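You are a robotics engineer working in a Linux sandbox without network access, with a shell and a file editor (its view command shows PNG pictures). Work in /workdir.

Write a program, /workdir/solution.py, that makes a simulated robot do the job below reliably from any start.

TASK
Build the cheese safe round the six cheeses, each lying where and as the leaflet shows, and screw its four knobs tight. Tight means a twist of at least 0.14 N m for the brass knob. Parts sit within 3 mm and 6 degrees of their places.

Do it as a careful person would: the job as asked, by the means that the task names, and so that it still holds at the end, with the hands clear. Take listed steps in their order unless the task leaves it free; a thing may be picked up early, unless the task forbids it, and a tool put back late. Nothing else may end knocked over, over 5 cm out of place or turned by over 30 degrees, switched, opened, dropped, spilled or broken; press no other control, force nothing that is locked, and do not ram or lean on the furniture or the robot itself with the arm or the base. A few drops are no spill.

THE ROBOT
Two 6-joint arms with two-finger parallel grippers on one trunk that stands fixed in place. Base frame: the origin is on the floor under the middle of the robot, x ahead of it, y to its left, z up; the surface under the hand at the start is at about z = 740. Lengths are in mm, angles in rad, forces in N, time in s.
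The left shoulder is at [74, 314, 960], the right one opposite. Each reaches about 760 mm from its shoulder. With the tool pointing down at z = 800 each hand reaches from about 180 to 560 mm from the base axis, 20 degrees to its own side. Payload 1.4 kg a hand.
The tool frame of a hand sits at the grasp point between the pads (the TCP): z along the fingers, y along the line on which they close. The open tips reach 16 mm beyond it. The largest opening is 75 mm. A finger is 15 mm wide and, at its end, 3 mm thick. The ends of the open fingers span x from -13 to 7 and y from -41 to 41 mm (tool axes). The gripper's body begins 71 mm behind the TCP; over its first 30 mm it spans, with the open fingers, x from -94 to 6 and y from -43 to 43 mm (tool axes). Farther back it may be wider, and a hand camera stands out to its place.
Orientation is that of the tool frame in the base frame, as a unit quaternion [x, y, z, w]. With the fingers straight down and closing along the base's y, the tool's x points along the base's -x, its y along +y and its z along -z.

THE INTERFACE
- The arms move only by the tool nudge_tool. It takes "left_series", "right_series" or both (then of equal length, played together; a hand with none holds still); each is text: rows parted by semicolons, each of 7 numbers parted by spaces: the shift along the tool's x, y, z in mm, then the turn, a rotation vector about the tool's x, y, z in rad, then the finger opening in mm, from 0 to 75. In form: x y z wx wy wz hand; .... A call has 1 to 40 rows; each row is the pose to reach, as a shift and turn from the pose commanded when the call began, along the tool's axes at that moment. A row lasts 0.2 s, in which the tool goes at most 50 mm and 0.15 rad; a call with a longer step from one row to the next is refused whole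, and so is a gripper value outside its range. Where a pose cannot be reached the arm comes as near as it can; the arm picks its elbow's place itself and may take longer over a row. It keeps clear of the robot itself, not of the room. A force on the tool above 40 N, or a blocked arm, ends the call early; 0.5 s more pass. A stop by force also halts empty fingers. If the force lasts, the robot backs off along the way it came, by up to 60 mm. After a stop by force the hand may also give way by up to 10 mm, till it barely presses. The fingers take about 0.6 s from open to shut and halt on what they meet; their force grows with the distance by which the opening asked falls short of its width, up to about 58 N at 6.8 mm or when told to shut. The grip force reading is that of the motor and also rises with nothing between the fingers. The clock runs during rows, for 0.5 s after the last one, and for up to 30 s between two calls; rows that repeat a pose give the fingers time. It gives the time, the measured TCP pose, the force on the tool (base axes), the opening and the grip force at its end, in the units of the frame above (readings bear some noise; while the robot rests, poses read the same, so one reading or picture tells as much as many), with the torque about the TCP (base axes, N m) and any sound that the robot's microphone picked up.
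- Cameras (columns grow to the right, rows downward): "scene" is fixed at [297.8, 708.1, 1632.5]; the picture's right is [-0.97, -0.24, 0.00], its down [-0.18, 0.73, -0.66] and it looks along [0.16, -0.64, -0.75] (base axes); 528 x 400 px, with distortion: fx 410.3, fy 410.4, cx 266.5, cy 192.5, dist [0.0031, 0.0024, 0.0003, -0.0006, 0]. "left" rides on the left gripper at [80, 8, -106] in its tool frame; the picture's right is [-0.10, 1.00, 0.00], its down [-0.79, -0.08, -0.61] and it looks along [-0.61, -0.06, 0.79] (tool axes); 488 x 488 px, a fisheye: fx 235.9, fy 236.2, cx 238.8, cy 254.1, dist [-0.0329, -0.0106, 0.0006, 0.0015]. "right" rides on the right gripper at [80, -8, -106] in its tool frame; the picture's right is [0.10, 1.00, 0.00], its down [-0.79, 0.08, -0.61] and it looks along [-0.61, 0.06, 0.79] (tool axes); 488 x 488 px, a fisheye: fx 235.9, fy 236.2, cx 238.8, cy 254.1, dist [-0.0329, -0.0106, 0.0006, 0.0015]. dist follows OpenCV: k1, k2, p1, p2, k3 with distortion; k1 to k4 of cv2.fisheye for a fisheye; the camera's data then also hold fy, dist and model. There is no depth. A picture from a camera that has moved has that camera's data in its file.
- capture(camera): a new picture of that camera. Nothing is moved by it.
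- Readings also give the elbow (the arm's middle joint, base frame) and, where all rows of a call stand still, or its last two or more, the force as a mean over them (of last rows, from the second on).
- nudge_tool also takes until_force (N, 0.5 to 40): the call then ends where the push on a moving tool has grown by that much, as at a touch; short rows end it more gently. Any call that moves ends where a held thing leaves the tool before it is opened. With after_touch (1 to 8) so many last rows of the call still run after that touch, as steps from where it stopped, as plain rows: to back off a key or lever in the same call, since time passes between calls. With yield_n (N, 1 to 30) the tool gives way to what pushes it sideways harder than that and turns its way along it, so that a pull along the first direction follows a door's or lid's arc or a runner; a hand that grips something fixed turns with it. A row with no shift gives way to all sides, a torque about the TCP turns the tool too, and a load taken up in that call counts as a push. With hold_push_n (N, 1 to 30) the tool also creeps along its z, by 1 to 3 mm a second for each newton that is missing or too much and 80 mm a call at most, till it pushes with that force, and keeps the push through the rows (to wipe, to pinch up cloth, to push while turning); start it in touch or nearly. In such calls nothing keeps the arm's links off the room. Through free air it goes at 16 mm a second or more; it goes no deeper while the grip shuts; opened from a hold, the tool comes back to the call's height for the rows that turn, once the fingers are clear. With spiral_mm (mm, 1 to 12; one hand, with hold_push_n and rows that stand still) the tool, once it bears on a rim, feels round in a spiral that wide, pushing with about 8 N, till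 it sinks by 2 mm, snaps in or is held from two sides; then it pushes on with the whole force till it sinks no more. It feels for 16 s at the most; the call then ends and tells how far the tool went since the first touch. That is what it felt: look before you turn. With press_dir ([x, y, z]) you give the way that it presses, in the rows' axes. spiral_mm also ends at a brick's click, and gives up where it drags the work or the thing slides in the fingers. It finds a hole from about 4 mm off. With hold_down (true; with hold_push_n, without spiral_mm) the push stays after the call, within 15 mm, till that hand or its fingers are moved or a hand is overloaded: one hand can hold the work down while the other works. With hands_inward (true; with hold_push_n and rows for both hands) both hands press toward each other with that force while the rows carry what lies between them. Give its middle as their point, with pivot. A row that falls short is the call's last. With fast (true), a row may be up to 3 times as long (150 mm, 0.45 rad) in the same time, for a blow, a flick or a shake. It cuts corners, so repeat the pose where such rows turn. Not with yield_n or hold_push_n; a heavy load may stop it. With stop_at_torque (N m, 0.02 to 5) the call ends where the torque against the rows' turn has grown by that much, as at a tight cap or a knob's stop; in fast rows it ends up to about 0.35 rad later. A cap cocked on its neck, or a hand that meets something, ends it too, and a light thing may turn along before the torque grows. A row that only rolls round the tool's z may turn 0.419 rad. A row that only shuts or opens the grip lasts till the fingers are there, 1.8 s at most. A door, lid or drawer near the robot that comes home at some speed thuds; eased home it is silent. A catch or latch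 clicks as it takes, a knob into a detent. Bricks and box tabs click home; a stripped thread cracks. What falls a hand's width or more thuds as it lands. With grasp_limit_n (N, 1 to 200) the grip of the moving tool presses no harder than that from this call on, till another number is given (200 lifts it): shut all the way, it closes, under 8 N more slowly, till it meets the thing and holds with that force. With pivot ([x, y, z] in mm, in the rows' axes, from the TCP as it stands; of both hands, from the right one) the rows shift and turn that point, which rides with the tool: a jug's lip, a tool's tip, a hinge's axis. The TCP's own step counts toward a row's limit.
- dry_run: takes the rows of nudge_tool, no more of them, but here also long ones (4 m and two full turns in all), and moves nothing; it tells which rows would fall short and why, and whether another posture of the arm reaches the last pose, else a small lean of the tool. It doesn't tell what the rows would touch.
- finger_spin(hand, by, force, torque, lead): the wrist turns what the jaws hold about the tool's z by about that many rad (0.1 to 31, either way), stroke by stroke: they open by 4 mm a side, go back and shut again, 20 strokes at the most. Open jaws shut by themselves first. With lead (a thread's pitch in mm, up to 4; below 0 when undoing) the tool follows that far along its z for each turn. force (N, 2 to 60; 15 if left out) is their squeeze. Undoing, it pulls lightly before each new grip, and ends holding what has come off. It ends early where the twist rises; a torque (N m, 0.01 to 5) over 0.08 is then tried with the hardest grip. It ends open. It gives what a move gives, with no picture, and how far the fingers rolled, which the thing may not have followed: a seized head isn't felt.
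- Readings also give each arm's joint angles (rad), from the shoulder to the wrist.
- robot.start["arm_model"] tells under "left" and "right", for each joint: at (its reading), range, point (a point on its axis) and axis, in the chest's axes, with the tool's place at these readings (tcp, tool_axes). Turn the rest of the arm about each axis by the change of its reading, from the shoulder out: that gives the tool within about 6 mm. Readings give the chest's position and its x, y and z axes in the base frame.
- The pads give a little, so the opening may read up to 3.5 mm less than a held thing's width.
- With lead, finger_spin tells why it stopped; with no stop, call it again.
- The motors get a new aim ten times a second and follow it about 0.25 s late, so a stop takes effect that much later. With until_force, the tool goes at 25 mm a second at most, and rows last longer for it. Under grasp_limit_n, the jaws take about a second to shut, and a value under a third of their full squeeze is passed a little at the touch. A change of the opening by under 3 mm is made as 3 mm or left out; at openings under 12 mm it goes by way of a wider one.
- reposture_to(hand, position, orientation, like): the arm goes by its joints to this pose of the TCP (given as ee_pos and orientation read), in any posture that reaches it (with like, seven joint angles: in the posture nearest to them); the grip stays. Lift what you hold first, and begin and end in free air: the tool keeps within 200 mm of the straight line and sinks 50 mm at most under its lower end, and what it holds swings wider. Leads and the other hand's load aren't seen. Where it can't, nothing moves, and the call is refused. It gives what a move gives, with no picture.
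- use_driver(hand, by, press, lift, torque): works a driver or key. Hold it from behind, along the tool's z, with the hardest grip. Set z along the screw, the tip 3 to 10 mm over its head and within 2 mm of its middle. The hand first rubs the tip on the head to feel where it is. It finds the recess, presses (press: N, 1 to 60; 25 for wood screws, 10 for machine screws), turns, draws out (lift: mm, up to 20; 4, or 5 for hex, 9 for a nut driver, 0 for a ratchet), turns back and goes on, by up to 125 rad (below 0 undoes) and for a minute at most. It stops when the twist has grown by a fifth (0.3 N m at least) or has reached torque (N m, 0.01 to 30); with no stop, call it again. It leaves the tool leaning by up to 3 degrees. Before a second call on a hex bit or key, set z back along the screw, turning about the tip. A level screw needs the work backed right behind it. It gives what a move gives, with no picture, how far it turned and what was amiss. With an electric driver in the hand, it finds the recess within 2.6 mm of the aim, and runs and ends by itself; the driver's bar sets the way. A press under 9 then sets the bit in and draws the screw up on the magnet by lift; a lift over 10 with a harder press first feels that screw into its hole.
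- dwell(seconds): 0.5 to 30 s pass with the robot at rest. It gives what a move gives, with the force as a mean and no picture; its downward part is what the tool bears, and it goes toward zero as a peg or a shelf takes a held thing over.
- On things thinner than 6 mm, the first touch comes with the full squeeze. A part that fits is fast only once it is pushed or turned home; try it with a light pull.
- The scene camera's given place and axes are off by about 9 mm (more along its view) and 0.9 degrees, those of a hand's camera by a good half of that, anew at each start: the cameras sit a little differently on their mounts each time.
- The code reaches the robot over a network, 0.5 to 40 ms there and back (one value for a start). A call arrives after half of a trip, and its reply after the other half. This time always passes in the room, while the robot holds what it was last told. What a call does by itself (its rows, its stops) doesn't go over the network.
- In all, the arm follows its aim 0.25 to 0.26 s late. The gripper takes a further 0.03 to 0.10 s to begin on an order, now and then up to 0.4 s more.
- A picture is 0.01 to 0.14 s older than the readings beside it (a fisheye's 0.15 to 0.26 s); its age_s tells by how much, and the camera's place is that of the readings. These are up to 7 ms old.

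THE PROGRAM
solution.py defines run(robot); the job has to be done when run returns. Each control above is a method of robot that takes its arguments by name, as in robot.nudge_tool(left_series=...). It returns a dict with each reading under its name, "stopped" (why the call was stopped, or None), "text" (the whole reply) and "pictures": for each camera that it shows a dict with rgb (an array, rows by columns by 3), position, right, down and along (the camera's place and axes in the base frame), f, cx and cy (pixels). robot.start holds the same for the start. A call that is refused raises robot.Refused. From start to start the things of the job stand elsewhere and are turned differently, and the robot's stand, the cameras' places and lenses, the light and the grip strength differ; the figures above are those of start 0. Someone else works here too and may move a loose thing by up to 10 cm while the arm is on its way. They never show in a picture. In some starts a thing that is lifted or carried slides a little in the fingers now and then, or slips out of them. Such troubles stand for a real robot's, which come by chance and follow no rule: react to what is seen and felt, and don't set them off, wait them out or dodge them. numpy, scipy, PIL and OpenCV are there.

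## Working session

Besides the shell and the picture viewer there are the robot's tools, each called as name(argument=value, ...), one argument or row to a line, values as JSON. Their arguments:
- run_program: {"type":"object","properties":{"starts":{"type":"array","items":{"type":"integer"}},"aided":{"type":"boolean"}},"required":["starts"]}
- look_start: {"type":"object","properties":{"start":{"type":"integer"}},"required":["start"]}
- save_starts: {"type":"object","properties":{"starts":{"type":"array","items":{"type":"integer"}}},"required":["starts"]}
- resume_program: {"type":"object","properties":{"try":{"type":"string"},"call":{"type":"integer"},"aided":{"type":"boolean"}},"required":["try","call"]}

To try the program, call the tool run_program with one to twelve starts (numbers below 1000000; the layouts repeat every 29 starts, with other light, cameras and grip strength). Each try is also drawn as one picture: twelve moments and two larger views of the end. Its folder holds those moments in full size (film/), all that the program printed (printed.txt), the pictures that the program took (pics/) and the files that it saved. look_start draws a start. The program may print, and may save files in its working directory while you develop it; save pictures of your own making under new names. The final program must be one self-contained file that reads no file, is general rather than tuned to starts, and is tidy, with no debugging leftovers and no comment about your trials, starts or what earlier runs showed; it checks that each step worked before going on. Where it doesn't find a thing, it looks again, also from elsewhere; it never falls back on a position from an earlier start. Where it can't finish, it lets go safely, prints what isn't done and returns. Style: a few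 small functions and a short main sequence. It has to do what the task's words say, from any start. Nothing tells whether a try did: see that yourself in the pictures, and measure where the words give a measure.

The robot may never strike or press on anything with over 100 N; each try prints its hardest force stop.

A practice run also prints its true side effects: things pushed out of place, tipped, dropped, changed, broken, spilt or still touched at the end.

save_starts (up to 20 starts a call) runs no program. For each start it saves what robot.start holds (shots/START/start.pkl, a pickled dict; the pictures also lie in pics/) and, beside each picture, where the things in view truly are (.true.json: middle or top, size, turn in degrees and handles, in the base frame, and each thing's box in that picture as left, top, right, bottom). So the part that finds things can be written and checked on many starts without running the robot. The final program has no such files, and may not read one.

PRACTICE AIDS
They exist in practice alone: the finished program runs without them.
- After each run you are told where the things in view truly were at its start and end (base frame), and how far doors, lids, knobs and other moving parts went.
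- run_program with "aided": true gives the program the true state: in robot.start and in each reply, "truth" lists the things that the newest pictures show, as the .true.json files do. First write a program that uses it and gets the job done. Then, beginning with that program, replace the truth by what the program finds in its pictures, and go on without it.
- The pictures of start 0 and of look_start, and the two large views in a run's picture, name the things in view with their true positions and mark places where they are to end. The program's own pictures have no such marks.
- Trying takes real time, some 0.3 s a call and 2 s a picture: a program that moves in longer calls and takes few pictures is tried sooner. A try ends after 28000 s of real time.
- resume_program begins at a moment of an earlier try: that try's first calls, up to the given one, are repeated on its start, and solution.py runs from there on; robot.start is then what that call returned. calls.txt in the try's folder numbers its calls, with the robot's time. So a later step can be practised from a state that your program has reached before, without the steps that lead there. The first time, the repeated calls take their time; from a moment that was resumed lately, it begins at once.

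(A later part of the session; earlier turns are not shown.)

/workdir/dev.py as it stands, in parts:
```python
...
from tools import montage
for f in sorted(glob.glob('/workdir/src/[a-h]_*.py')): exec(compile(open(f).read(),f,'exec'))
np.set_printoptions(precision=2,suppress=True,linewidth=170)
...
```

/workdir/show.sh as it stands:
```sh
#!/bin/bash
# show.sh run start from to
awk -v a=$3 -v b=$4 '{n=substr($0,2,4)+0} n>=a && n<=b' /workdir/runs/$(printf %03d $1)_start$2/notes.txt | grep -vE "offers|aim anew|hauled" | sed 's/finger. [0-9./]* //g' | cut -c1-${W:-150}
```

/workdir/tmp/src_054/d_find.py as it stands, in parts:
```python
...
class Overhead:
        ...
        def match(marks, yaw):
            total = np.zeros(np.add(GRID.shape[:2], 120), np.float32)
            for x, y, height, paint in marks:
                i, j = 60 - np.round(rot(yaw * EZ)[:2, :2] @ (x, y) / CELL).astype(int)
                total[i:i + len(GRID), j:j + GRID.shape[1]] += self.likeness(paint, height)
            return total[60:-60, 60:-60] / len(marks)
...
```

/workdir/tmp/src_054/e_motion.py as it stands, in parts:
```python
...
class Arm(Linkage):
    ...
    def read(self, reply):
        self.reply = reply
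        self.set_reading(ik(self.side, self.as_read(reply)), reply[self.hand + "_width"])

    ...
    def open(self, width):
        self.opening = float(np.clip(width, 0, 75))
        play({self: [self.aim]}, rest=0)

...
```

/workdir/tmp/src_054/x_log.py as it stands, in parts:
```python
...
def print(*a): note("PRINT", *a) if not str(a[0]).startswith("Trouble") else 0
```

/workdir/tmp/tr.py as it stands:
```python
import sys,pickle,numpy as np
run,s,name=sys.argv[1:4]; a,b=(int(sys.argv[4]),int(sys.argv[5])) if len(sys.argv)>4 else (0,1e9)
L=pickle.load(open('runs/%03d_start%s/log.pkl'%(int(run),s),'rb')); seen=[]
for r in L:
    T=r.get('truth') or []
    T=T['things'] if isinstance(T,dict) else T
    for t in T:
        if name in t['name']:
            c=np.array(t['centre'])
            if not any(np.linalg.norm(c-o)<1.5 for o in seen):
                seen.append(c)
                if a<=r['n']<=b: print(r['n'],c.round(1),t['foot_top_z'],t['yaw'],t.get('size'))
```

```bash
cd /workdir && cat > strip.py <<'E'
import re,glob,ast,sys
s=''.join(open(f).read() for f in sorted(glob.glob('/workdir/src/[a-h]_*.py')))
s='\n'.join(l for l in s.split('\n') if not re.match(r'\s*(note|snap|checkpoint)\(',l))
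s=re.sub(r'\n{4,}','\n\n\n',s).rstrip()+'\n'
tree=ast.parse(s); open(sys.argv[1],'w').write(s)
if len(sys.argv)>2:
    loads=lambda n:[x.id for x in ast.walk(n) if isinstance(x,ast.Name) and isinstance(x.ctx,ast.Load)]+[x.attr for x in ast.walk(n) if isinstance(x,ast.Attribute) and isinstance(x.ctx,ast.Load)]
    allL=set(loads(tree))
    for n in ast.walk(tree):
        if isinstance(n,(ast.FunctionDef,ast.ClassDef)) and n.name not in allL and not n.name.startswith('__'): print('unused def',n.name)
        if isinstance(n,ast.Attribute) and isinstance(n.ctx,ast.Store) and n.attr not in allL: print('unused attr',n.attr)
        if isinstance(n,ast.FunctionDef):
            L={x.id for x in ast.walk(n) if isinstance(x,ast.Name) and isinstance(x.ctx,ast.Load)}
            u={x.id for x in ast.walk(n) if isinstance(x,ast.Name) and isinstance(x.ctx,ast.Store)}|{a.arg for a in n.args.args}
            if u-L-{'_'}: print('unused in',n.name,u-L-{'_'})
            if n.end_lineno-n.lineno>27: print('long',n.name,n.end_lineno-n.lineno)
    for n in tree.body:
        if isinstance(n,ast.Assign):
            for x in ast.walk(n):
                if isinstance(x,ast.Name) and isinstance(x.ctx,ast.Store) and x.id not in allL: print('unused const',x.id)
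    print(len(s.split('\n')),'lines;',sum(len(l)>120 for l in s.split('\n')),'over 120')
    for l in s.split('\n'):
        if len(l)>120: print(l)
E
python strip.py tmp/final.py check
```

```text
unused in match_up {'width'}
long pick 34
unused in lanes {'job'}
unused in screw {'stroke'}
long screw 28
unused in shows {'self'}
2673 lines; 28 over 120
    return Shape([Solid("grey", (-36, face), (-33.3, side), (33.3, side), (36, face), at=pose(R=rot(np.pi / 2 * EX)))], 3)
        rows.append((i, np.full(len(i), id(body)), s.solid[i], s.paint[i], s.points[i, 2], -unit(to_eye[i]) @ T[:3, :3].T,
            clouds += [(c + radius * np.vstack([np.eye(3), -np.eye(3)]), PAINT["vague"]) for c in apply(inv(C), centres)]
            cv2.fillConvexPoly(paints, cv2.convexHull(np.int32(picture.project((X[:, None] + X).reshape(-1, 3)))), paint)
              + ((tones[..., 2] - green) / (0.04 + 0.2 * dark)) ** 2 + (np.maximum(tones[..., 0] - light, 0) / 0.25) ** 4)
            bare = np.maximum(like_table(tones, clear), np.minimum(1.5 * like_paint(tones, paints), 0.85) * (paints > 0))
        yaws = np.arange(0, 360 / folds if folds < 12 else 1, 4 if np.ptp(thing.shape.box, axis=0).max() > 120 else 12) * DEG
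        found += [(flat(*(T[:2, 3] + aside), 0, yaw_of(T)), 0) for T in thing.trail[-1:] for aside in [0, *disc(10, n=6)]]
        gentle = thing.kind in CHEESES and last[2, 2] > 0.85 and last[2, 3] < TABLE + 30  # it will hardly have tipped over
    eye, sides = inv(picture.arm.camera.pose()), np.array([post.pose() @ flat(0, 0, 0, k * np.pi / 2) for k in range(4)])
        if thing and offer.match > least and all(np.linalg.norm(p - apply(offer.pose, thing.shape.middle)) > 19 for p in rivals):
        return pose(reply[self.hand + "_ee_pos"], fk(self.side, np.delete(reply[self.hand + "_joint angles"], 2))[:3, :3])
        return np.min([leeway(true) + 0.02, leeway(q), 2 * (1.2 - q[..., 0]), np.linalg.norm(wrist, axis=-1) / 100 - 1.05], 0)
        corner = flat(x + out[0], y + out[1], BASE_TOP - depth, yaw * DEG) @ pose(depth * (np.tan(min(tilt, 45) * DEG) - 1) * EX)
    for x, side, yaw, tilt, lean in itertools.product((-78, -40, 0, 40, 78), (-1, 1), (0, 180), (10, 25, 42, 52), range(-30, 31, 6)):
    edges = [(pose((x, 0, PANEL_HEIGHT)), tilt) for x in np.linspace(12 - half, half - 12, 7) for tilt in range(-20, 61, 20)]
    leans = [(0, 12)] + [(side * lean * DEG, depth) for side in (1, -1) for lean in (15, 28, 40, 50) for depth in (12, 7)]
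TRUNK = np.array([(0, 0, 829), (163, 432, 38)])  # the middle and half size of the robot's beam, which overhangs the table
        return np.take((0, *MARGINS), sum((top[i, j] < P[..., 2] - drop).all(-1) for top in self.maps)).clip(0, to_trunk)
DRUM = np.array([(x, 33 * np.sin(a), -33 * np.cos(a)) for x in np.linspace(-20, 88, 9) for a in np.linspace(-1.2, 1.2, 7)])
    for least, *kinds in (0.5, "roof", "shelf"), (0.5, "post rack"), (0.5, "panel rack"), (0.62, *SMALL), (0.55, *SMALL):
        results.append((match - (0.12 if thing is arm.held else 0.08) * bool(results), belief.mean, belief.cov, len(results), scores))
    lean, turn = min(((rotvec((T @ grasp.pick @ inv(grasp.held))[:3, :3]), T) for T in HALF_TURNS), key=lambda o: o[0] @ o[0])
    A steep panel is drawn upright by its top edge; a lying one till it juts out over an edge, for a finger to get under.
        if abs(start[2, 1]) > 0.9 and terrain.clearance(way, -4).min() and abs(level(shift + 15 * unit(shift)) - level(0)) < 3:
            balls = [np.array([arm_balls(arm, arm.joints_for(tools[n, g])) for n in (0, k)]) for arm, g in zip(job.arms, pair)]
    cost = np.array([sum(awkwardness(arm, T @ grasps.pick, 22, 12, terrain) for T in (start, goals)) for arm in job.arms])
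                set_aside(job, other, goals_of(job, other.kind), np.linalg.norm(GRID - thing.pose()[:2, 3], axis=2) < 200)
```

```bash
cd /workdir && cat src/d_find.py
```

```text
# ---------------------------------------------------------------- finding things

CELL = 3.0
GRID = np.stack(np.meshgrid(np.arange(90, 880, CELL), np.arange(-760, 690, CELL), indexing="ij"), -1)
TURNS = {"knob": 12, "white": 12, "yellow": 12, "square": 4, "pyramid": 4, "heart": 1, "post": 1}  # else two look alike
NEAR_TURNS = {"post": 4, "post rack": 2, "panel rack": 2}  # so many turns look nearly alike
FALLS = {  # how a thing can lie other than upright: tipped by so many degrees, after a turn by so many
    "knob": [(90, 0), (135, 0), (180, 0)], "white": [(90, 0)], "yellow": [(90, 0)], "square": [(90, 0)],
    "pyramid": [(113, 0), (180, 0)], "heart": [(90, 45), (90, 270)], "log": [(k * 180 / 7, 0) for k in range(2, 8)],
    "post": [(30, 0), (60, 0), (90, 0)]}
Guess = namedtuple("Guess", "pose sigma bonus")
Offer = namedtuple("Offer", "worth match kind guess pose")


def cells(P):
    """The cells of the grid under some points."""
    index = np.int32((P[..., :2] - GRID[0, 0]) / CELL + 0.5).clip(0, np.array(GRID.shape[:2]) - 1)
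    return index[..., 0], index[..., 1]


def covered(things, T=None):
    """The cells under some things, or under one in another pose."""
    mask = np.zeros(GRID.shape[:2], np.uint8)
    for thing in things:
        corners = np.column_stack(cells(apply(thing.pose() if T is None else T, thing.shape.box))[::-1])
        cv2.fillConvexPoly(mask, cv2.convexHull(np.int32(corners)), 1)
    return mask > 0


def distances(mask):
    """How far each cell of the grid lies inside a mask."""
    return cv2.distanceTransform(np.uint8(mask), cv2.DIST_L2, 3) * CELL


def heights(things):
    """A map of how high the table and the tops of some things are."""
    tops = np.full(GRID.shape[:2], TABLE)
    for thing in things:
        top = apply(thing.pose(), thing.shape.solids[0].rings[-1, 0])[2] if thing.kind in SLABS else thing.top()
        tops = np.maximum(tops, top * (distances(covered([thing])) > 5))
    return tops


def resting(shape, R=np.eye(3)):
    """The pose in which a turned shape touches the plane z = 0, with its middle over the origin."""
    return pose(-np.append((R @ shape.middle)[:2], (shape.cloud @ R[2]).min()), R)


def toppled(shape, T, ground):
    """A pose set down on uneven ground as it is, and, if that lowers it, tilted as far as it would fall."""
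    turns = np.vstack([(0, 0), *(disc(a * DEG, n=16) for a in range(3, 41, 3))])
    poses = np.array([pose(apply(T, shape.middle), rot((a, b, 0)) @ T[:3, :3]) for a, b in turns]) @ pose(-shape.middle)
    P = placed(shape.cloud, poses)
    lift = (ground[cells(P)] - P[..., 2]).max(1)
    return [shifted(poses[k], lift[k] * EZ) for k in sorted({0, (lift + 4 * np.hypot(*turns.T)).argmin()})]


def painted(picture, bodies):
    """The paint of each pixel that these bodies or the other arm cover, the last on top; elsewhere 0."""
    C, paints = picture.arm.camera.pose(), np.zeros(picture.raw.shape[:2], np.uint8)
    clouds = [(apply(inv(C) @ b.pose(), s.rings.reshape(-1, 3)), s.paint) for b in bodies for s in b.shape.solids]
    for arm in picture.arm.belief.arms:
        if arm is not picture.arm:
            centres, radius = link_balls(*arm.links()[:2])
            clouds += [(c + radius * np.vstack([np.eye(3), -np.eye(3)]), PAINT["vague"]) for c in apply(inv(C), centres)]
    for X, paint in clouds:
        if np.linalg.norm(X.mean(0)) > 50 and X[:, 2].min() > -40:
            X = X[::len(X) // 40 + 1]
            cv2.fillConvexPoly(paints, cv2.convexHull(np.int32(picture.project((X[:, None] + X).reshape(-1, 3)))), paint)
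    return cv2.dilate(paints, np.ones((3, 3)))


def like_paint(tones, paint, shadow=np.zeros(6)):
    mean, sigma = np.split(TONES[paint] + shadow * (1, 1, 1, 0.5, 1, 1), 2, -1)
    return 1 / (1 + (np.sum(((tones - mean) / sigma / (1.8, 1.3, 1.3)) ** 2, -1) / 6) ** 2)


def like_table(tones, clear):
    """How much each pixel looks like the table, in the light or in shadow."""
    blues = tones[clear & (np.abs(tones[..., 1] + 0.3) < 0.12) & (tones[..., 0] > 4)]
    light, blue, green = np.median(np.vstack([blues, TONES[PAINT["table"], :3]]), 0)
    dark = 10 / np.exp(tones[..., 0])
    misfit = ((np.maximum(tones[..., 1] - blue * (1 - dark + 10 / np.exp(light)), 0) / (0.08 + 0.3 * dark)) ** 2
              + ((tones[..., 2] - green) / (0.04 + 0.2 * dark)) ** 2 + (np.maximum(tones[..., 0] - light, 0) / 0.25) ** 4)
    return 1 / (1 + (misfit / 4) ** 2)


def top_view(thing, rest):
    """Marks (x, y, height, paint) on a resting thing and its riders as seen from above, and on the table round it."""
    cloud = apply(rest, thing.shape.points)
    low, high = cloud.min(0)[:2] - 14, cloud.max(0)[:2] + 14
    step = np.clip((high - low).max() / 60, 1, 3)
    xy = np.stack(np.meshgrid(*(np.arange(a, b, step) for a, b in zip(low, high)), indexing="ij"), -1)
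    height, paint = np.zeros(xy.shape[:2]), np.zeros(xy.shape[:2], np.uint8)
    rays = unit(np.dstack([xy, np.full(xy.shape[:2], -1e5)])).reshape(-1, 3)
    for part in thing.with_riders():
        T = inv(part.pose()) @ thing.pose() @ inv(rest)
        for solid in part.shape.solids:
            z = 1e5 + (solid.hit(apply(T, 1e5 * EZ), rays @ T[:3, :3].T)[0] * rays[:, 2]).reshape(height.shape)
            paint[z > height], height = solid.paint, np.maximum(height, z)
    depth, away = (cv2.distanceTransform(np.uint8(m), cv2.DIST_L2, 3) * step for m in (paint > 0, paint == 0))
    marks, some = np.dstack([xy, np.round(height / 8) * 8, paint]), np.random.default_rng(0).permutation
    rim = (depth > 2) & ((depth < 10) | (paint == PAINT["mat"]) | (height > 100))
    rim &= (paint != PAINT["hole"]) & (paint != PAINT["vague"]) & ((paint != PAINT["brass"]) | (height.max() < 100))
    inside = np.vstack([some(marks[(paint == p) & rim])[:60] for p in np.unique(paint[rim])])
    around = some(marks[(away > 3) & (away < 9)])[:50]
    around[:, 2] = np.round(min(cloud[:, 2].max(), 56) / 12) * 8
    return ([(x, y, z, int(p)) for x, y, z, p in group] for group in (inside, around))


class Overhead:
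    """Maps from above: how much each spot, at a given height, looks like a given paint in some pictures.

    Known things are left out, but for slabs that something may lie on: where these are bare, they count as table.
    """

    def __init__(self, pictures):
        bodies = pictures[0].arm.belief.bodies()
        standing = [b for b in bodies if not isinstance(b.parent, Linkage)]
        slabs = [b for b in standing if b.kind in SLABS]
        self.ground, self.tops, self.views, self.maps = heights(slabs), heights(standing), [], {}
        for picture in pictures:
            C, tones = picture.recall().arm.camera.pose(), picture.tones(picture.rgb)
            clear = picture.shows(np.moveaxis(np.indices(tones.shape[:2]), 0, 2))
            clear &= painted(picture, [b for b in bodies if b not in slabs]) == 0
            paints = painted(picture, sorted(slabs, key=Frame.top))
            bare = np.maximum(like_table(tones, clear), np.minimum(1.5 * like_paint(tones, paints), 0.85) * (paints > 0))
            self.views.append((picture, C, np.float32(np.dstack([tones, bare, clear]))))

    def likeness(self, paint, height):
        if (paint, height) not in self.maps:
            total, weights = 0.005 * (paint == PAINT["table"]), 0.01
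            P = np.dstack([GRID, self.ground + height])
            shadow = shade(self.views[0][0].arm.belief, P)
            for picture, C, layers in self.views:
                X = np.float32(apply(inv(C), P))
                far, seen = np.linalg.norm(X, axis=2), cv2.remap(layers, np.float32(picture.project(X)), None, 1)
                weight, table = seen[..., 4] * (350 / far) ** 3 * (C[2, 3] - TABLE) / far, seen[..., 3]
                like = (1.4 * table if paint == PAINT["table"]
                        else (1 - table ** 2) * like_paint(seen[..., :3], paint, shadow))
                total, weights = total + weight * like, weights + weight
            self.maps[paint, height] = np.float32(np.minimum(total / weights, 1))
        return self.maps[paint, height]

    def table_top(self, things):
        """Where the table's top is, with all that lies on it."""
        seen = cv2.morphologyEx(np.uint8(self.likeness(PAINT["table"], 0) > 0.5), cv2.MORPH_OPEN, np.ones((3, 3)))
        _, labels, stats, _ = cv2.connectedComponentsWithStats(seen)
        top = (labels == 1 + stats[1:, -1].argmax()) | covered(things)
        ends = top[:, np.abs(GRID[0, :, 1]) > 470].sum(1)  # between the ends, the robot's stand is as blue as the table
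        top[:np.flatnonzero(ends[:100] < ends[100:150].mean() / 2).max(initial=0) + 1] = top[:, [0, -1]] = False
        return cv2.morphologyEx(np.pad(np.uint8(top), 20), cv2.MORPH_CLOSE, np.ones((35, 35)))[20:-20, 20:-20] > 0

    def candidates(self, thing, allowed, count, fall=(0, 0)):
        """The poses at which the maps look most like the thing, upright or fallen, and how much they do."""
        rest = resting(thing.shape, rot(fall[0] * DEG * EY) @ rot(fall[1] * DEG * EZ))
        inside, around = top_view(thing, rest)
        folds = 1 if fall[0] % 180 else TURNS.get(thing.kind, 2)
        yaws = np.arange(0, 360 / folds if folds < 12 else 1, 4 if np.ptp(thing.shape.box, axis=0).max() > 120 else 12) * DEG

        def match(marks, yaw):
            total = np.zeros(np.add(GRID.shape[:2], 120), np.float32)
            for x, y, height, paint in marks:
                i, j = 60 - np.round(rot(yaw * EZ)[:2, :2] @ (x, y) / CELL).astype(int)
                total[i:i + len(GRID), j:j + GRID.shape[1]] += self.likeness(paint, height)
            return total[60:-60, 60:-60] / len(marks)
        scores = np.empty((len(yaws), *allowed.shape), np.float32)
        for k, yaw in enumerate(yaws):
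            scores[k] = (match(inside, yaw) * match(around, yaw)) ** 2 * allowed
        for _ in range(count):
            k, i, j = np.unravel_index(scores.argmax(), scores.shape)
            if scores[k, i, j] > 0.02:
                yield flat(*GRID[i, j], self.ground[i, j], yaws[k]) @ rest, scores[k, i, j]
            turn = np.abs(np.angle(np.exp(1j * folds * (yaws - yaws[k])))) / folds
            scores[turn < 0.5, max(i - 5, 0):i + 6, max(j - 5, 0):j + 7] = 0

    def standing(self, thing, count, sigma=lying(3, 5), table=None):
        """Guesses at where a thing stands upright on the table, or on the given part of it."""
        others = [t for t in thing.belief.things if t.known and t.parent is None]
        table = self.table_top(others) if table is None else table
        inside = np.cumsum(table.any(1))[:, None] > 10 if thing.kind in SLABS else distances(table) > 15
        found = self.candidates(thing, inside & ~covered(others) & (GRID[..., 0] > TRUNK[1, 0] - 5), count + 3)
        return [Guess(T, sigma, 0.3 * likeness) for T, likeness in found]

    def anywhere(self, thing, count, allowed):
        """Guesses at where and how a thing has come to lie."""
        falls = [(0, 0)] + FALLS.get(thing.kind, [])
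        found = [option for fall in falls for option in self.candidates(thing, allowed, count, fall)]
        found += [(flat(*(T[:2, 3] + aside), 0, yaw_of(T)), 0) for T in thing.trail[-1:] for aside in [0, *disc(10, n=6)]]
        guesses, last = [], thing.trail[-1]
        gentle = thing.kind in CHEESES and last[2, 2] > 0.85 and last[2, 3] < TABLE + 30  # it will hardly have tipped over
        for T, likeness in found:
            bonus = 0.1 * likeness - (0.03 + 0.05 * gentle) * (T[2, 2] < 0.9)
            poses = toppled(thing.shape, T, self.tops)
            if likeness or not poses[1:]:
                guesses.append(Guess(T if likeness else poses[0], lying(4, 6), bonus))
            if poses[1:]:
                guesses += [Guess(leaning, spread(4, 4, 4, 8, 8, 6), bonus - 0.04) for leaning in poses]
        return guesses


def panel_signs(picture, P):
    """How much a picture speaks for a wooden frame, and for gauze, at some points, beyond what known things explain."""
    C = picture.recall().arm.camera.pose()
    uv, sight = picture.project(apply(inv(C), P)).reshape(len(P), -1, 2), P.reshape(-1, 3) - C[:3, 3]
    warm = np.clip(picture.tones(picture.colours(uv))[..., 1].ravel() / 0.3 - 1, 0, 1)
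    depth, paint, _ = cast_rays(picture, unit(sight))
    seen = (depth + 6 > np.linalg.norm(sight, axis=1)) & picture.shows(uv).ravel()
    frame = warm * (2.1 - (TONES[paint, 1] > 0.15)) - 1
    gauze = (1 - warm) * (0.55 + 0.7 * (TONES[paint, 1] > 0.3)) - 0.5
    return np.reshape(seen * [frame, gauze], (2, *P.shape[:3]))


def panel_guesses(panel, pictures, spot, step=5, rim=21):
    """Guesses at how a panel stands, leans or lies round a spot."""
    P = np.moveaxis(np.mgrid[0:230:step, -270:270:step, -270:270:step], 0, 3)[..., ::-1] + (*spot[:2], TABLE + 4)
    signs, options, guesses = np.float32(np.mean([panel_signs(picture, P) for picture in pictures], 0)), [], []
    rings = [rect(panel.shape.high[0] - inset, PANEL_HEIGHT / 2 - inset) for inset in (7, 24)]
    marks = np.array([np.vstack(np.linspace(ring, np.roll(ring, 1, 0), 5, False)) @ (EX, EZ) for ring in rings])
    for yaw, tilt, roll in itertools.product(range(0, 360, 6), range(0, 91, 10), (0, 12, -12, 45, -45, 90)):
        R = rot(yaw * DEG * EZ) @ rot(tilt * DEG * EX) @ rot(roll * DEG * EY)
        offsets = np.round(marks @ R.T / step).astype(int)[..., ::-1]
        half = np.array([offsets[..., 0].max(), rim, rim])
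        score = sum(layer[tuple(map(slice, half + offset, offset - half - 1))]
                    for layer, ring in zip(signs, offsets) for offset in ring) / len(marks[0]) - 0.03 * bool(roll)
        T = pose(P[tuple(np.unravel_index(score.argmax(), score.shape) + half)], R) @ pose(-panel.shape.middle)
        options.append(Guess(T, spread(4, 4, 4, 5, 5, 4), 0.3 * score.max()))
    for option in sorted(options, key=lambda guess: -guess.bonus)[:200]:
        if option.bonus > 0.06 and all(np.hypot(*np.multiply(gap(g.pose, option.pose), (1, 60))) > 10 for g in guesses):
            guesses.append(option)
    return guesses[:30]


def grooves_turn(picture, post):
    """By how many quarters a standing post is turned beyond what is believed, going by the dark notches in its top."""
    eye, sides = inv(picture.arm.camera.pose()), np.array([post.pose() @ flat(0, 0, 0, k * np.pi / 2) for k in range(4)])
    P = placed(np.array([(10, y, POST_HEIGHT) for y in (-9, 0, 9)]), eye @ sides)
    notched = np.clip(tone(picture.colours(picture.project(P)))[..., 0] @ (0.5, -1, 0.5), 0, 1)
    notched[np.linalg.norm(P[:, 1], axis=1).argmax()] = 0.5  # the stud hides the far side
    return np.argmax(notched + np.roll(notched, -1))


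def try_pose(thing, guess, pictures):
    """Fits a thing from a guessed pose in the pictures that show it best, and tells how well it matched."""
    T, group, worth = guess.pose, thing.with_riders(), []
    thing.put(None, T, guess.sigma, flat(*apply(T, thing.shape.middle)[:2], T[2, 3], yaw_of(T)))
    for picture in pictures:
        far = np.linalg.norm(picture.recall().arm.camera.pose()[:3, 3] - T[:3, 3])
        worth.append(edges_in_view(picture, group) / far ** 2)
    best = [pictures[i] for i in np.argsort(worth)[::-1][:3 if pictures[5:] else 5] if worth[i] > 0]
    effort = (12, 12) if guess.sigma[0] > 10 else (7, 5)
    return overall([score for picture in best for score in fit(picture.recall(), group, *effort).values()])


def buried(thing):
    """The share of a thing that would lie inside others."""
    P = apply(thing.pose(), thing.shape.points - 3 * (thing.shape.left + thing.shape.right))[::4]
    others = [t for t in thing.belief.things if t.known and not t.rides_on(thing)]
    return np.mean(np.any([t.shape.distance(apply(inv(t.pose()), P)) < 0 for t in others] + [P[:, 2] < TABLE - 4], 0))


def offers_for(thing, guesses, pictures):
    """How well each guess turns out, the best first; the belief stays as it was."""
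    belief, offers = thing.belief, []
    for guess in guesses:
        saved = belief.mean.copy(), belief.cov.copy()
        match = try_pose(thing, guess, pictures) * (buried(thing) < 0.45)
        offers.append(Offer(match + guess.bonus, match, thing.kind, guess, thing.pose()))
        (belief.mean, belief.cov), thing.known = saved, False
    return sorted(offers, key=lambda offer: -offer.worth)


def improved(thing, offers, pictures):
    """Tries the best offers again, turned and shifted, for things that look nearly the same then."""
    def variants(offers, asides):
        return [o.guess._replace(pose=o.pose @ flat(*aside, 0, 2 * np.pi * k / n))
                for o in offers for aside in asides for k in range(n)]
    n = NEAR_TURNS.get(thing.kind, 0)
    for step in range(5 * bool(n and offers)):
        before = offers[0]
        guesses = variants(offers[:1], disc(14, n=6)) if step > 1 else variants(offers[:4 - 2 * step], [(0, 0)])
        offers = sorted(offers + offers_for(thing, guesses, pictures), key=lambda offer: -offer.worth)
        if step and offers[0].match > 0.7 or step > 1 and offers[0].worth < before.worth + 0.02:
            break
    return offers


def find(things, pictures, least, guesser=Overhead.standing, **options):
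    """Looks for things in some pictures; the best matches claim their places first."""
    for thing in things:
        thing.known = False
    if not things or not pictures:
        return
    overhead, offers = Overhead(pictures), []
    for kind in dict.fromkeys(t.kind for t in things):
        thing, *more = [t for t in things if t.kind == kind]
        guesses = guesser(overhead, thing, 1 + len(more), **options)
        offers += improved(thing, offers_for(thing, guesses, pictures), pictures)
    for offer in sorted(offers, key=lambda offer: -offer.worth):
        thing = next((t for t in things if t.kind == offer.kind and not t.known), None)
        rivals = [t.middle() for t in things[0].belief.things if t.known and (t in things or t.kind == offer.kind)]
        if thing and offer.match > least and all(np.linalg.norm(p - apply(offer.pose, thing.shape.middle)) > 19 for p in rivals):
            try_pose(thing, offer.guess, pictures)
    note("  offers", [(o.kind, round(o.match, 2), o.pose[:3, 3].round(), round(np.arccos(o.pose[2, 2] * .99999) / DEG), round(yaw_of(o.pose) / DEG)) for o in sorted(offers, key=lambda o: -o[0])[:5] if len(things) < 4])
```

```bash
cd /workdir && export OMP_NUM_THREADS=1 && python - <<'E'
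import glob,re,numpy as np
T=[];Z=[];W=[];M=[]
for f in sorted(glob.glob('runs/0[45]*_start*/notes.txt')):
    N=open(f).read().split('\n')
    for i,l in enumerate(N):
        if 'twists' in l and 'after' in l:
            T.append(float(l.split()[-1])); W.append(eval(l[l.index('twists')+6:l.index('after')]))
        if 'knob at' in l:
            Z.append([float(x) for x in l[l.index('knob at [')+9:l.rindex(']')].split()]); M.append(float(N[i-1].split(':')[0].split()[-1]))
print(len(T),np.percentile(T,[0,2,10,50,90,100]))
W=np.sort(W,1); print(np.percentile(W,[0,2,10,50,90,100],axis=0).T)
print(len(Z),np.percentile(np.array(Z)[:,2],[0,2,10,50,90,98,100]),np.percentile(M,[0,2,10,50]))
E
grep -hE "TROUBLE.*(missed a knob|come tight|a knob is out)" runs/0[45]*/notes.txt | cut -c13- | sort | uniq -c; tail -qn1 runs/051*/notes.txt | cut -c1-70
```

```text
133 [3.47   5.9004 5.97   6.03   6.06   8.33  ]
[[0.01   0.08   0.1    0.19   0.29   0.38  ]
 [0.02   0.16   0.19   0.28   0.35   0.45  ]
 [0.03   0.2028 0.25   0.35   0.448  0.59  ]]
123 [-7.5   -7.2   -6.38  -5.2   -4.32   0.956  1.5  ] [0.46  0.51  0.562 0.66 ]
      1  TROUBLE a knob doesn't come tight
      7  TROUBLE the fingers missed a knob
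[1284  2410] real time 4512.64 cpu 337.8 MB 326
[1189  2235] real time 4281.37 cpu 301.33 MB 332
[1163  2296] real time 4519.03 cpu 396.41 MB 325
[1125  2095] real time 4332.58 cpu 292.32 MB 255
[1149  2280] real time 4143.44 cpu 290.64 MB 326
[1218  2269] real time 4351.45 cpu 278.15 MB 346
[1300  2419] real time 4427.92 cpu 301.34 MB 332
[1093  2067] real time 4150.59 cpu 296.3 MB 355
[1115  2191] real time 4061.37 cpu 268.22 MB 340
[1309  2708] real time 4964.8 cpu 369.99 MB 334
[ 854  1452] real time 2649.79 cpu 272.41 MB 347
[1147  2169] real time 4282.27 cpu 275.72 MB 350
```

```bash
cd /workdir && export OMP_NUM_THREADS=1 && python - <<'E'
import glob,re,numpy as np
for f in sorted(glob.glob('runs/0[45]*_start*/notes.txt')):
    N=open(f).read().split('\n')
    for i,l in enumerate(N):
        if 'twists' in l and 'after' in l:
            t=float(l.split()[-1]); last=l[:100]
            if abs(t-6)>.15: print(f[5:-10],last)
        if 'knob at' in l:
            z=[float(x) for x in l[l.index('knob at [')+9:l.rindex(']')].split()][2]
            if z>-3.5: print(f[5:-10],'HIGH',l[13:],last[13:],N[i-1][13:70])
        if 'missed a knob' in l or 'come tight' in l: print(f[5:-10],l[:70])
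E
```

```text
042_start0 HIGH   knob at [ 1.6  0.9  1.5 -0.6 -0.8  0. ]   twists [0.35, 0.36, 0.37] after turns 6.03   see left 0.71: knob 0.77/41 roof 0.84/87 finger+ 0.83/6
042_start0 HIGH   knob at [ 1.1  0.7  0.9 -0.4 -0.7  0. ]   twists [0.24, 0.33, 0.28] after turns 6.06   see right 0.71: knob 0.76/41 roof 0.76/213 finger+ 0.81
042_start0 HIGH   knob at [ 0.1  1.7  1.  -0.2 -1.3  0. ]   twists [0.26, 0.29, 0.46] after turns 5.97   see left 0.69: knob 0.75/37 roof 0.70/154 finger+ 0.91/
042_start0 HIGH   knob at [0.2 0.7 1.1 0.7 0.1 0. ]   twists [0.31, 0.18, 0.36] after turns 6.03   see right 0.69: knob 0.74/38 roof 0.70/186 finger+ 0.63
044_start11 [1004  2013]   twists [0.16, 0.08, 0.19] after turns 5.78
044_start11 [1016  2028]   twists [0.23, 0.29, 0.33] after turns 5.83
044_start9 [1085  2062]   twists [0.09, 0.21, 0.17] after turns 6.25
044_start9 [1097  2077]   twists [0.14, 0.34, 0.19] after turns 6.67
044_start9 [1109  2094]   twists [0.16, 0.19, 0.24] after turns 7.08
044_start9 [1121  2109]   twists [0.13, 0.24, 0.17] after turns 7.5
044_start9 [1133  2125]   twists [0.17, 0.23, 0.19] after turns 7.92
044_start9 [1145  2141]   twists [0.24, 0.25, 0.16] after turns 8.33
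048_start13 HIGH   knob at [-0.6 -1.  -3.1  0.  -0.6  0. ]   twists [0.34, 0.25, 0.39] after turns 6.06   see left 0.69: knob 0.75/38 roof 0.77/164 finger+ 0.94/
051_start121 [1122  2207]   twists [0.02, 0.03, 0.01] after turns 3.47
051_start142 [1243  2510] TROUBLE a knob doesn't come tight
051_start142 [1258  2552] TROUBLE the fingers missed a knob
051_start142 [1266  2577] TROUBLE the fingers missed a knob
051_start142 [1274  2601] TROUBLE the fingers missed a knob
051_start142 [1282  2626] TROUBLE the fingers missed a knob
051_start142 [1290  2651] TROUBLE the fingers missed a knob
051_start142 [1298  2675] TROUBLE the fingers missed a knob
051_start142 [1306  2700] TROUBLE the fingers missed a knob
```

```bash
cd /workdir && W=120 ./show.sh 51 142 1185 1260 | grep -vE "stroke ([2-9]|1[0-9]) " | head -20; grep -E "home|final knob|final roof" runs/051_start142/notes.txt | tail -10 | cut -c1-100; python tmp/tr.py 51 142 knob 800 1400;  python tmp/tr.py 51 142 roof 600 1400
```

```text
[1229  2473]   stroke 20 16 False 20.8 -0.02 [-0.74 -0.71  0.02]
[1233  2484]   stroke 21 16 False 21.2 0.02 [-1.44 -0.63 -0.02]
[1237  2494]   stroke 22 16 False 20.7 0.02 [-0.16 -0.33 -0.06]
[1241  2505]   stroke 23 16 False 21.2 0.0 [-0.54 -1.3  -0.24]
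[1243  2510] TROUBLE a knob doesn't come tight
[1244  2512] SCREW left 160 20.0
[1246  2519]   see left 0.61: knob 0.65/40 base 0.59/163 roof 0.58/179 post 0.51/36 knob 0.71/37 post 0.34/71 post 0.58/
[1248  2528]   see left 0.63: knob 0.68/40 roof 0.87/77 knob 0.68/22  
[1251  2535]   stroke 0 16 False 20.8 -0.03 [-1.   -1.92  0.12]
[1255  2546]   stroke 1 16 False 21.1 0.0 [-1.02 -0.26 -0.58]
[1258  2552] TROUBLE the fingers missed a knob
[1260  2555] SCREW left 160 20.0
[ 830  1541]   home [ 0.2  0.7  0.5  0.2 -0.3 -0. ] [ 0.37  1.52 -3.35]
[ 858  1577]   home [ 0.4  1.1  0.3  0.4  0.  -0.3] [-1.53 -0.72 -3.25]
[ 884  1616]   home [ 1.4  5.1 -3.1  0.3  0.2 -0.4] [ 0.47 -0.02  0.66]
[ 912  1654]   home [-1.1 -1.2 -0.8 -0.5 -0.4 -0.1] [ 0.42  0.23 -2.63]
[ 948  1708]   home [ 0.3  0.4  0.6 -0.6  0.   0.4] [ 1.17  1.09 -3.41]
[1309  2708] final roof [ -0.1  -1.2 134.9   0.5   0.2 179.9]
[1309  2708] final knob [-100.3  -74.8  145.1    1.3   -0.2    0. ]
[1309  2708] final knob [-100.3   75.6  144.2   -0.7   -0.6    0. ]
[1309  2708] final knob [ 99.  -74.4 144.7   1.    0.9   0. ]
[1309  2708] final knob [  91.8   59.2  143.2   -0.5    0.7 -147.3]
918 [280. -87. 901.] [890.0, 912.0] -119.0 [22.0, 22.0, 22.0]
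921 [289. 450. 758.] [747.0, 769.0] -1.0 [22.0, 22.0, 22.0]
922 [289. 446. 783.] [772.0, 794.0] -1.0 [22.0, 22.0, 22.0]
924 [273.  68. 921.] [910.0, 932.0] -179.0 [22.0, 22.0, 22.0]
1011 [273.  63. 901.] [890.0, 912.0] 180.0 [22.0, 22.0, 22.0]
809 [ 558. -375.  763.] [743.0, 783.0] -92.0 [232.0, 182.0, 37.0]
810 [ 554. -375.  786.] [766.0, 807.0] -92.0 [232.0, 182.0, 37.0]
812 [338. -81. 930.] [909.0, 950.0] 2.0 [232.0, 182.0, 37.0]
814 [376. -10. 924.] [904.0, 944.0] 2.0 [232.0, 182.0, 37.0]
815 [376.  -9. 917.] [899.0, 936.0] 3.0 [232.0, 182.0, 37.0]
817 [377.  -8. 918.] [899.0, 937.0] 3.0 [232.0, 182.0, 37.0]
820 [377.  -8. 914.] [894.0, 933.0] 3.0 [232.0, 182.0, 37.0]
821 [377.  -8. 912.] [893.0, 932.0] 3.0 [232.0, 182.0, 37.0]
823 [377.  -7. 910.] [890.0, 930.0] 3.0 [232.0, 182.0, 37.0]
824 [376.  -8. 906.] [887.0, 926.0] 3.0 [232.0, 182.0, 37.0]
826 [376.  -8. 894.] [874.0, 914.0] 3.0 [232.0, 182.0, 37.0]
827 [377.  -7. 893.] [874.0, 912.0] 3.0 [232.0, 182.0, 37.0]
832 [376.  -8. 892.] [874.0, 911.0] 3.0 [232.0, 182.0, 37.0]
996 [375.  -4. 893.] [874.0, 912.0] 5.0 [232.0, 182.0, 37.0]
```

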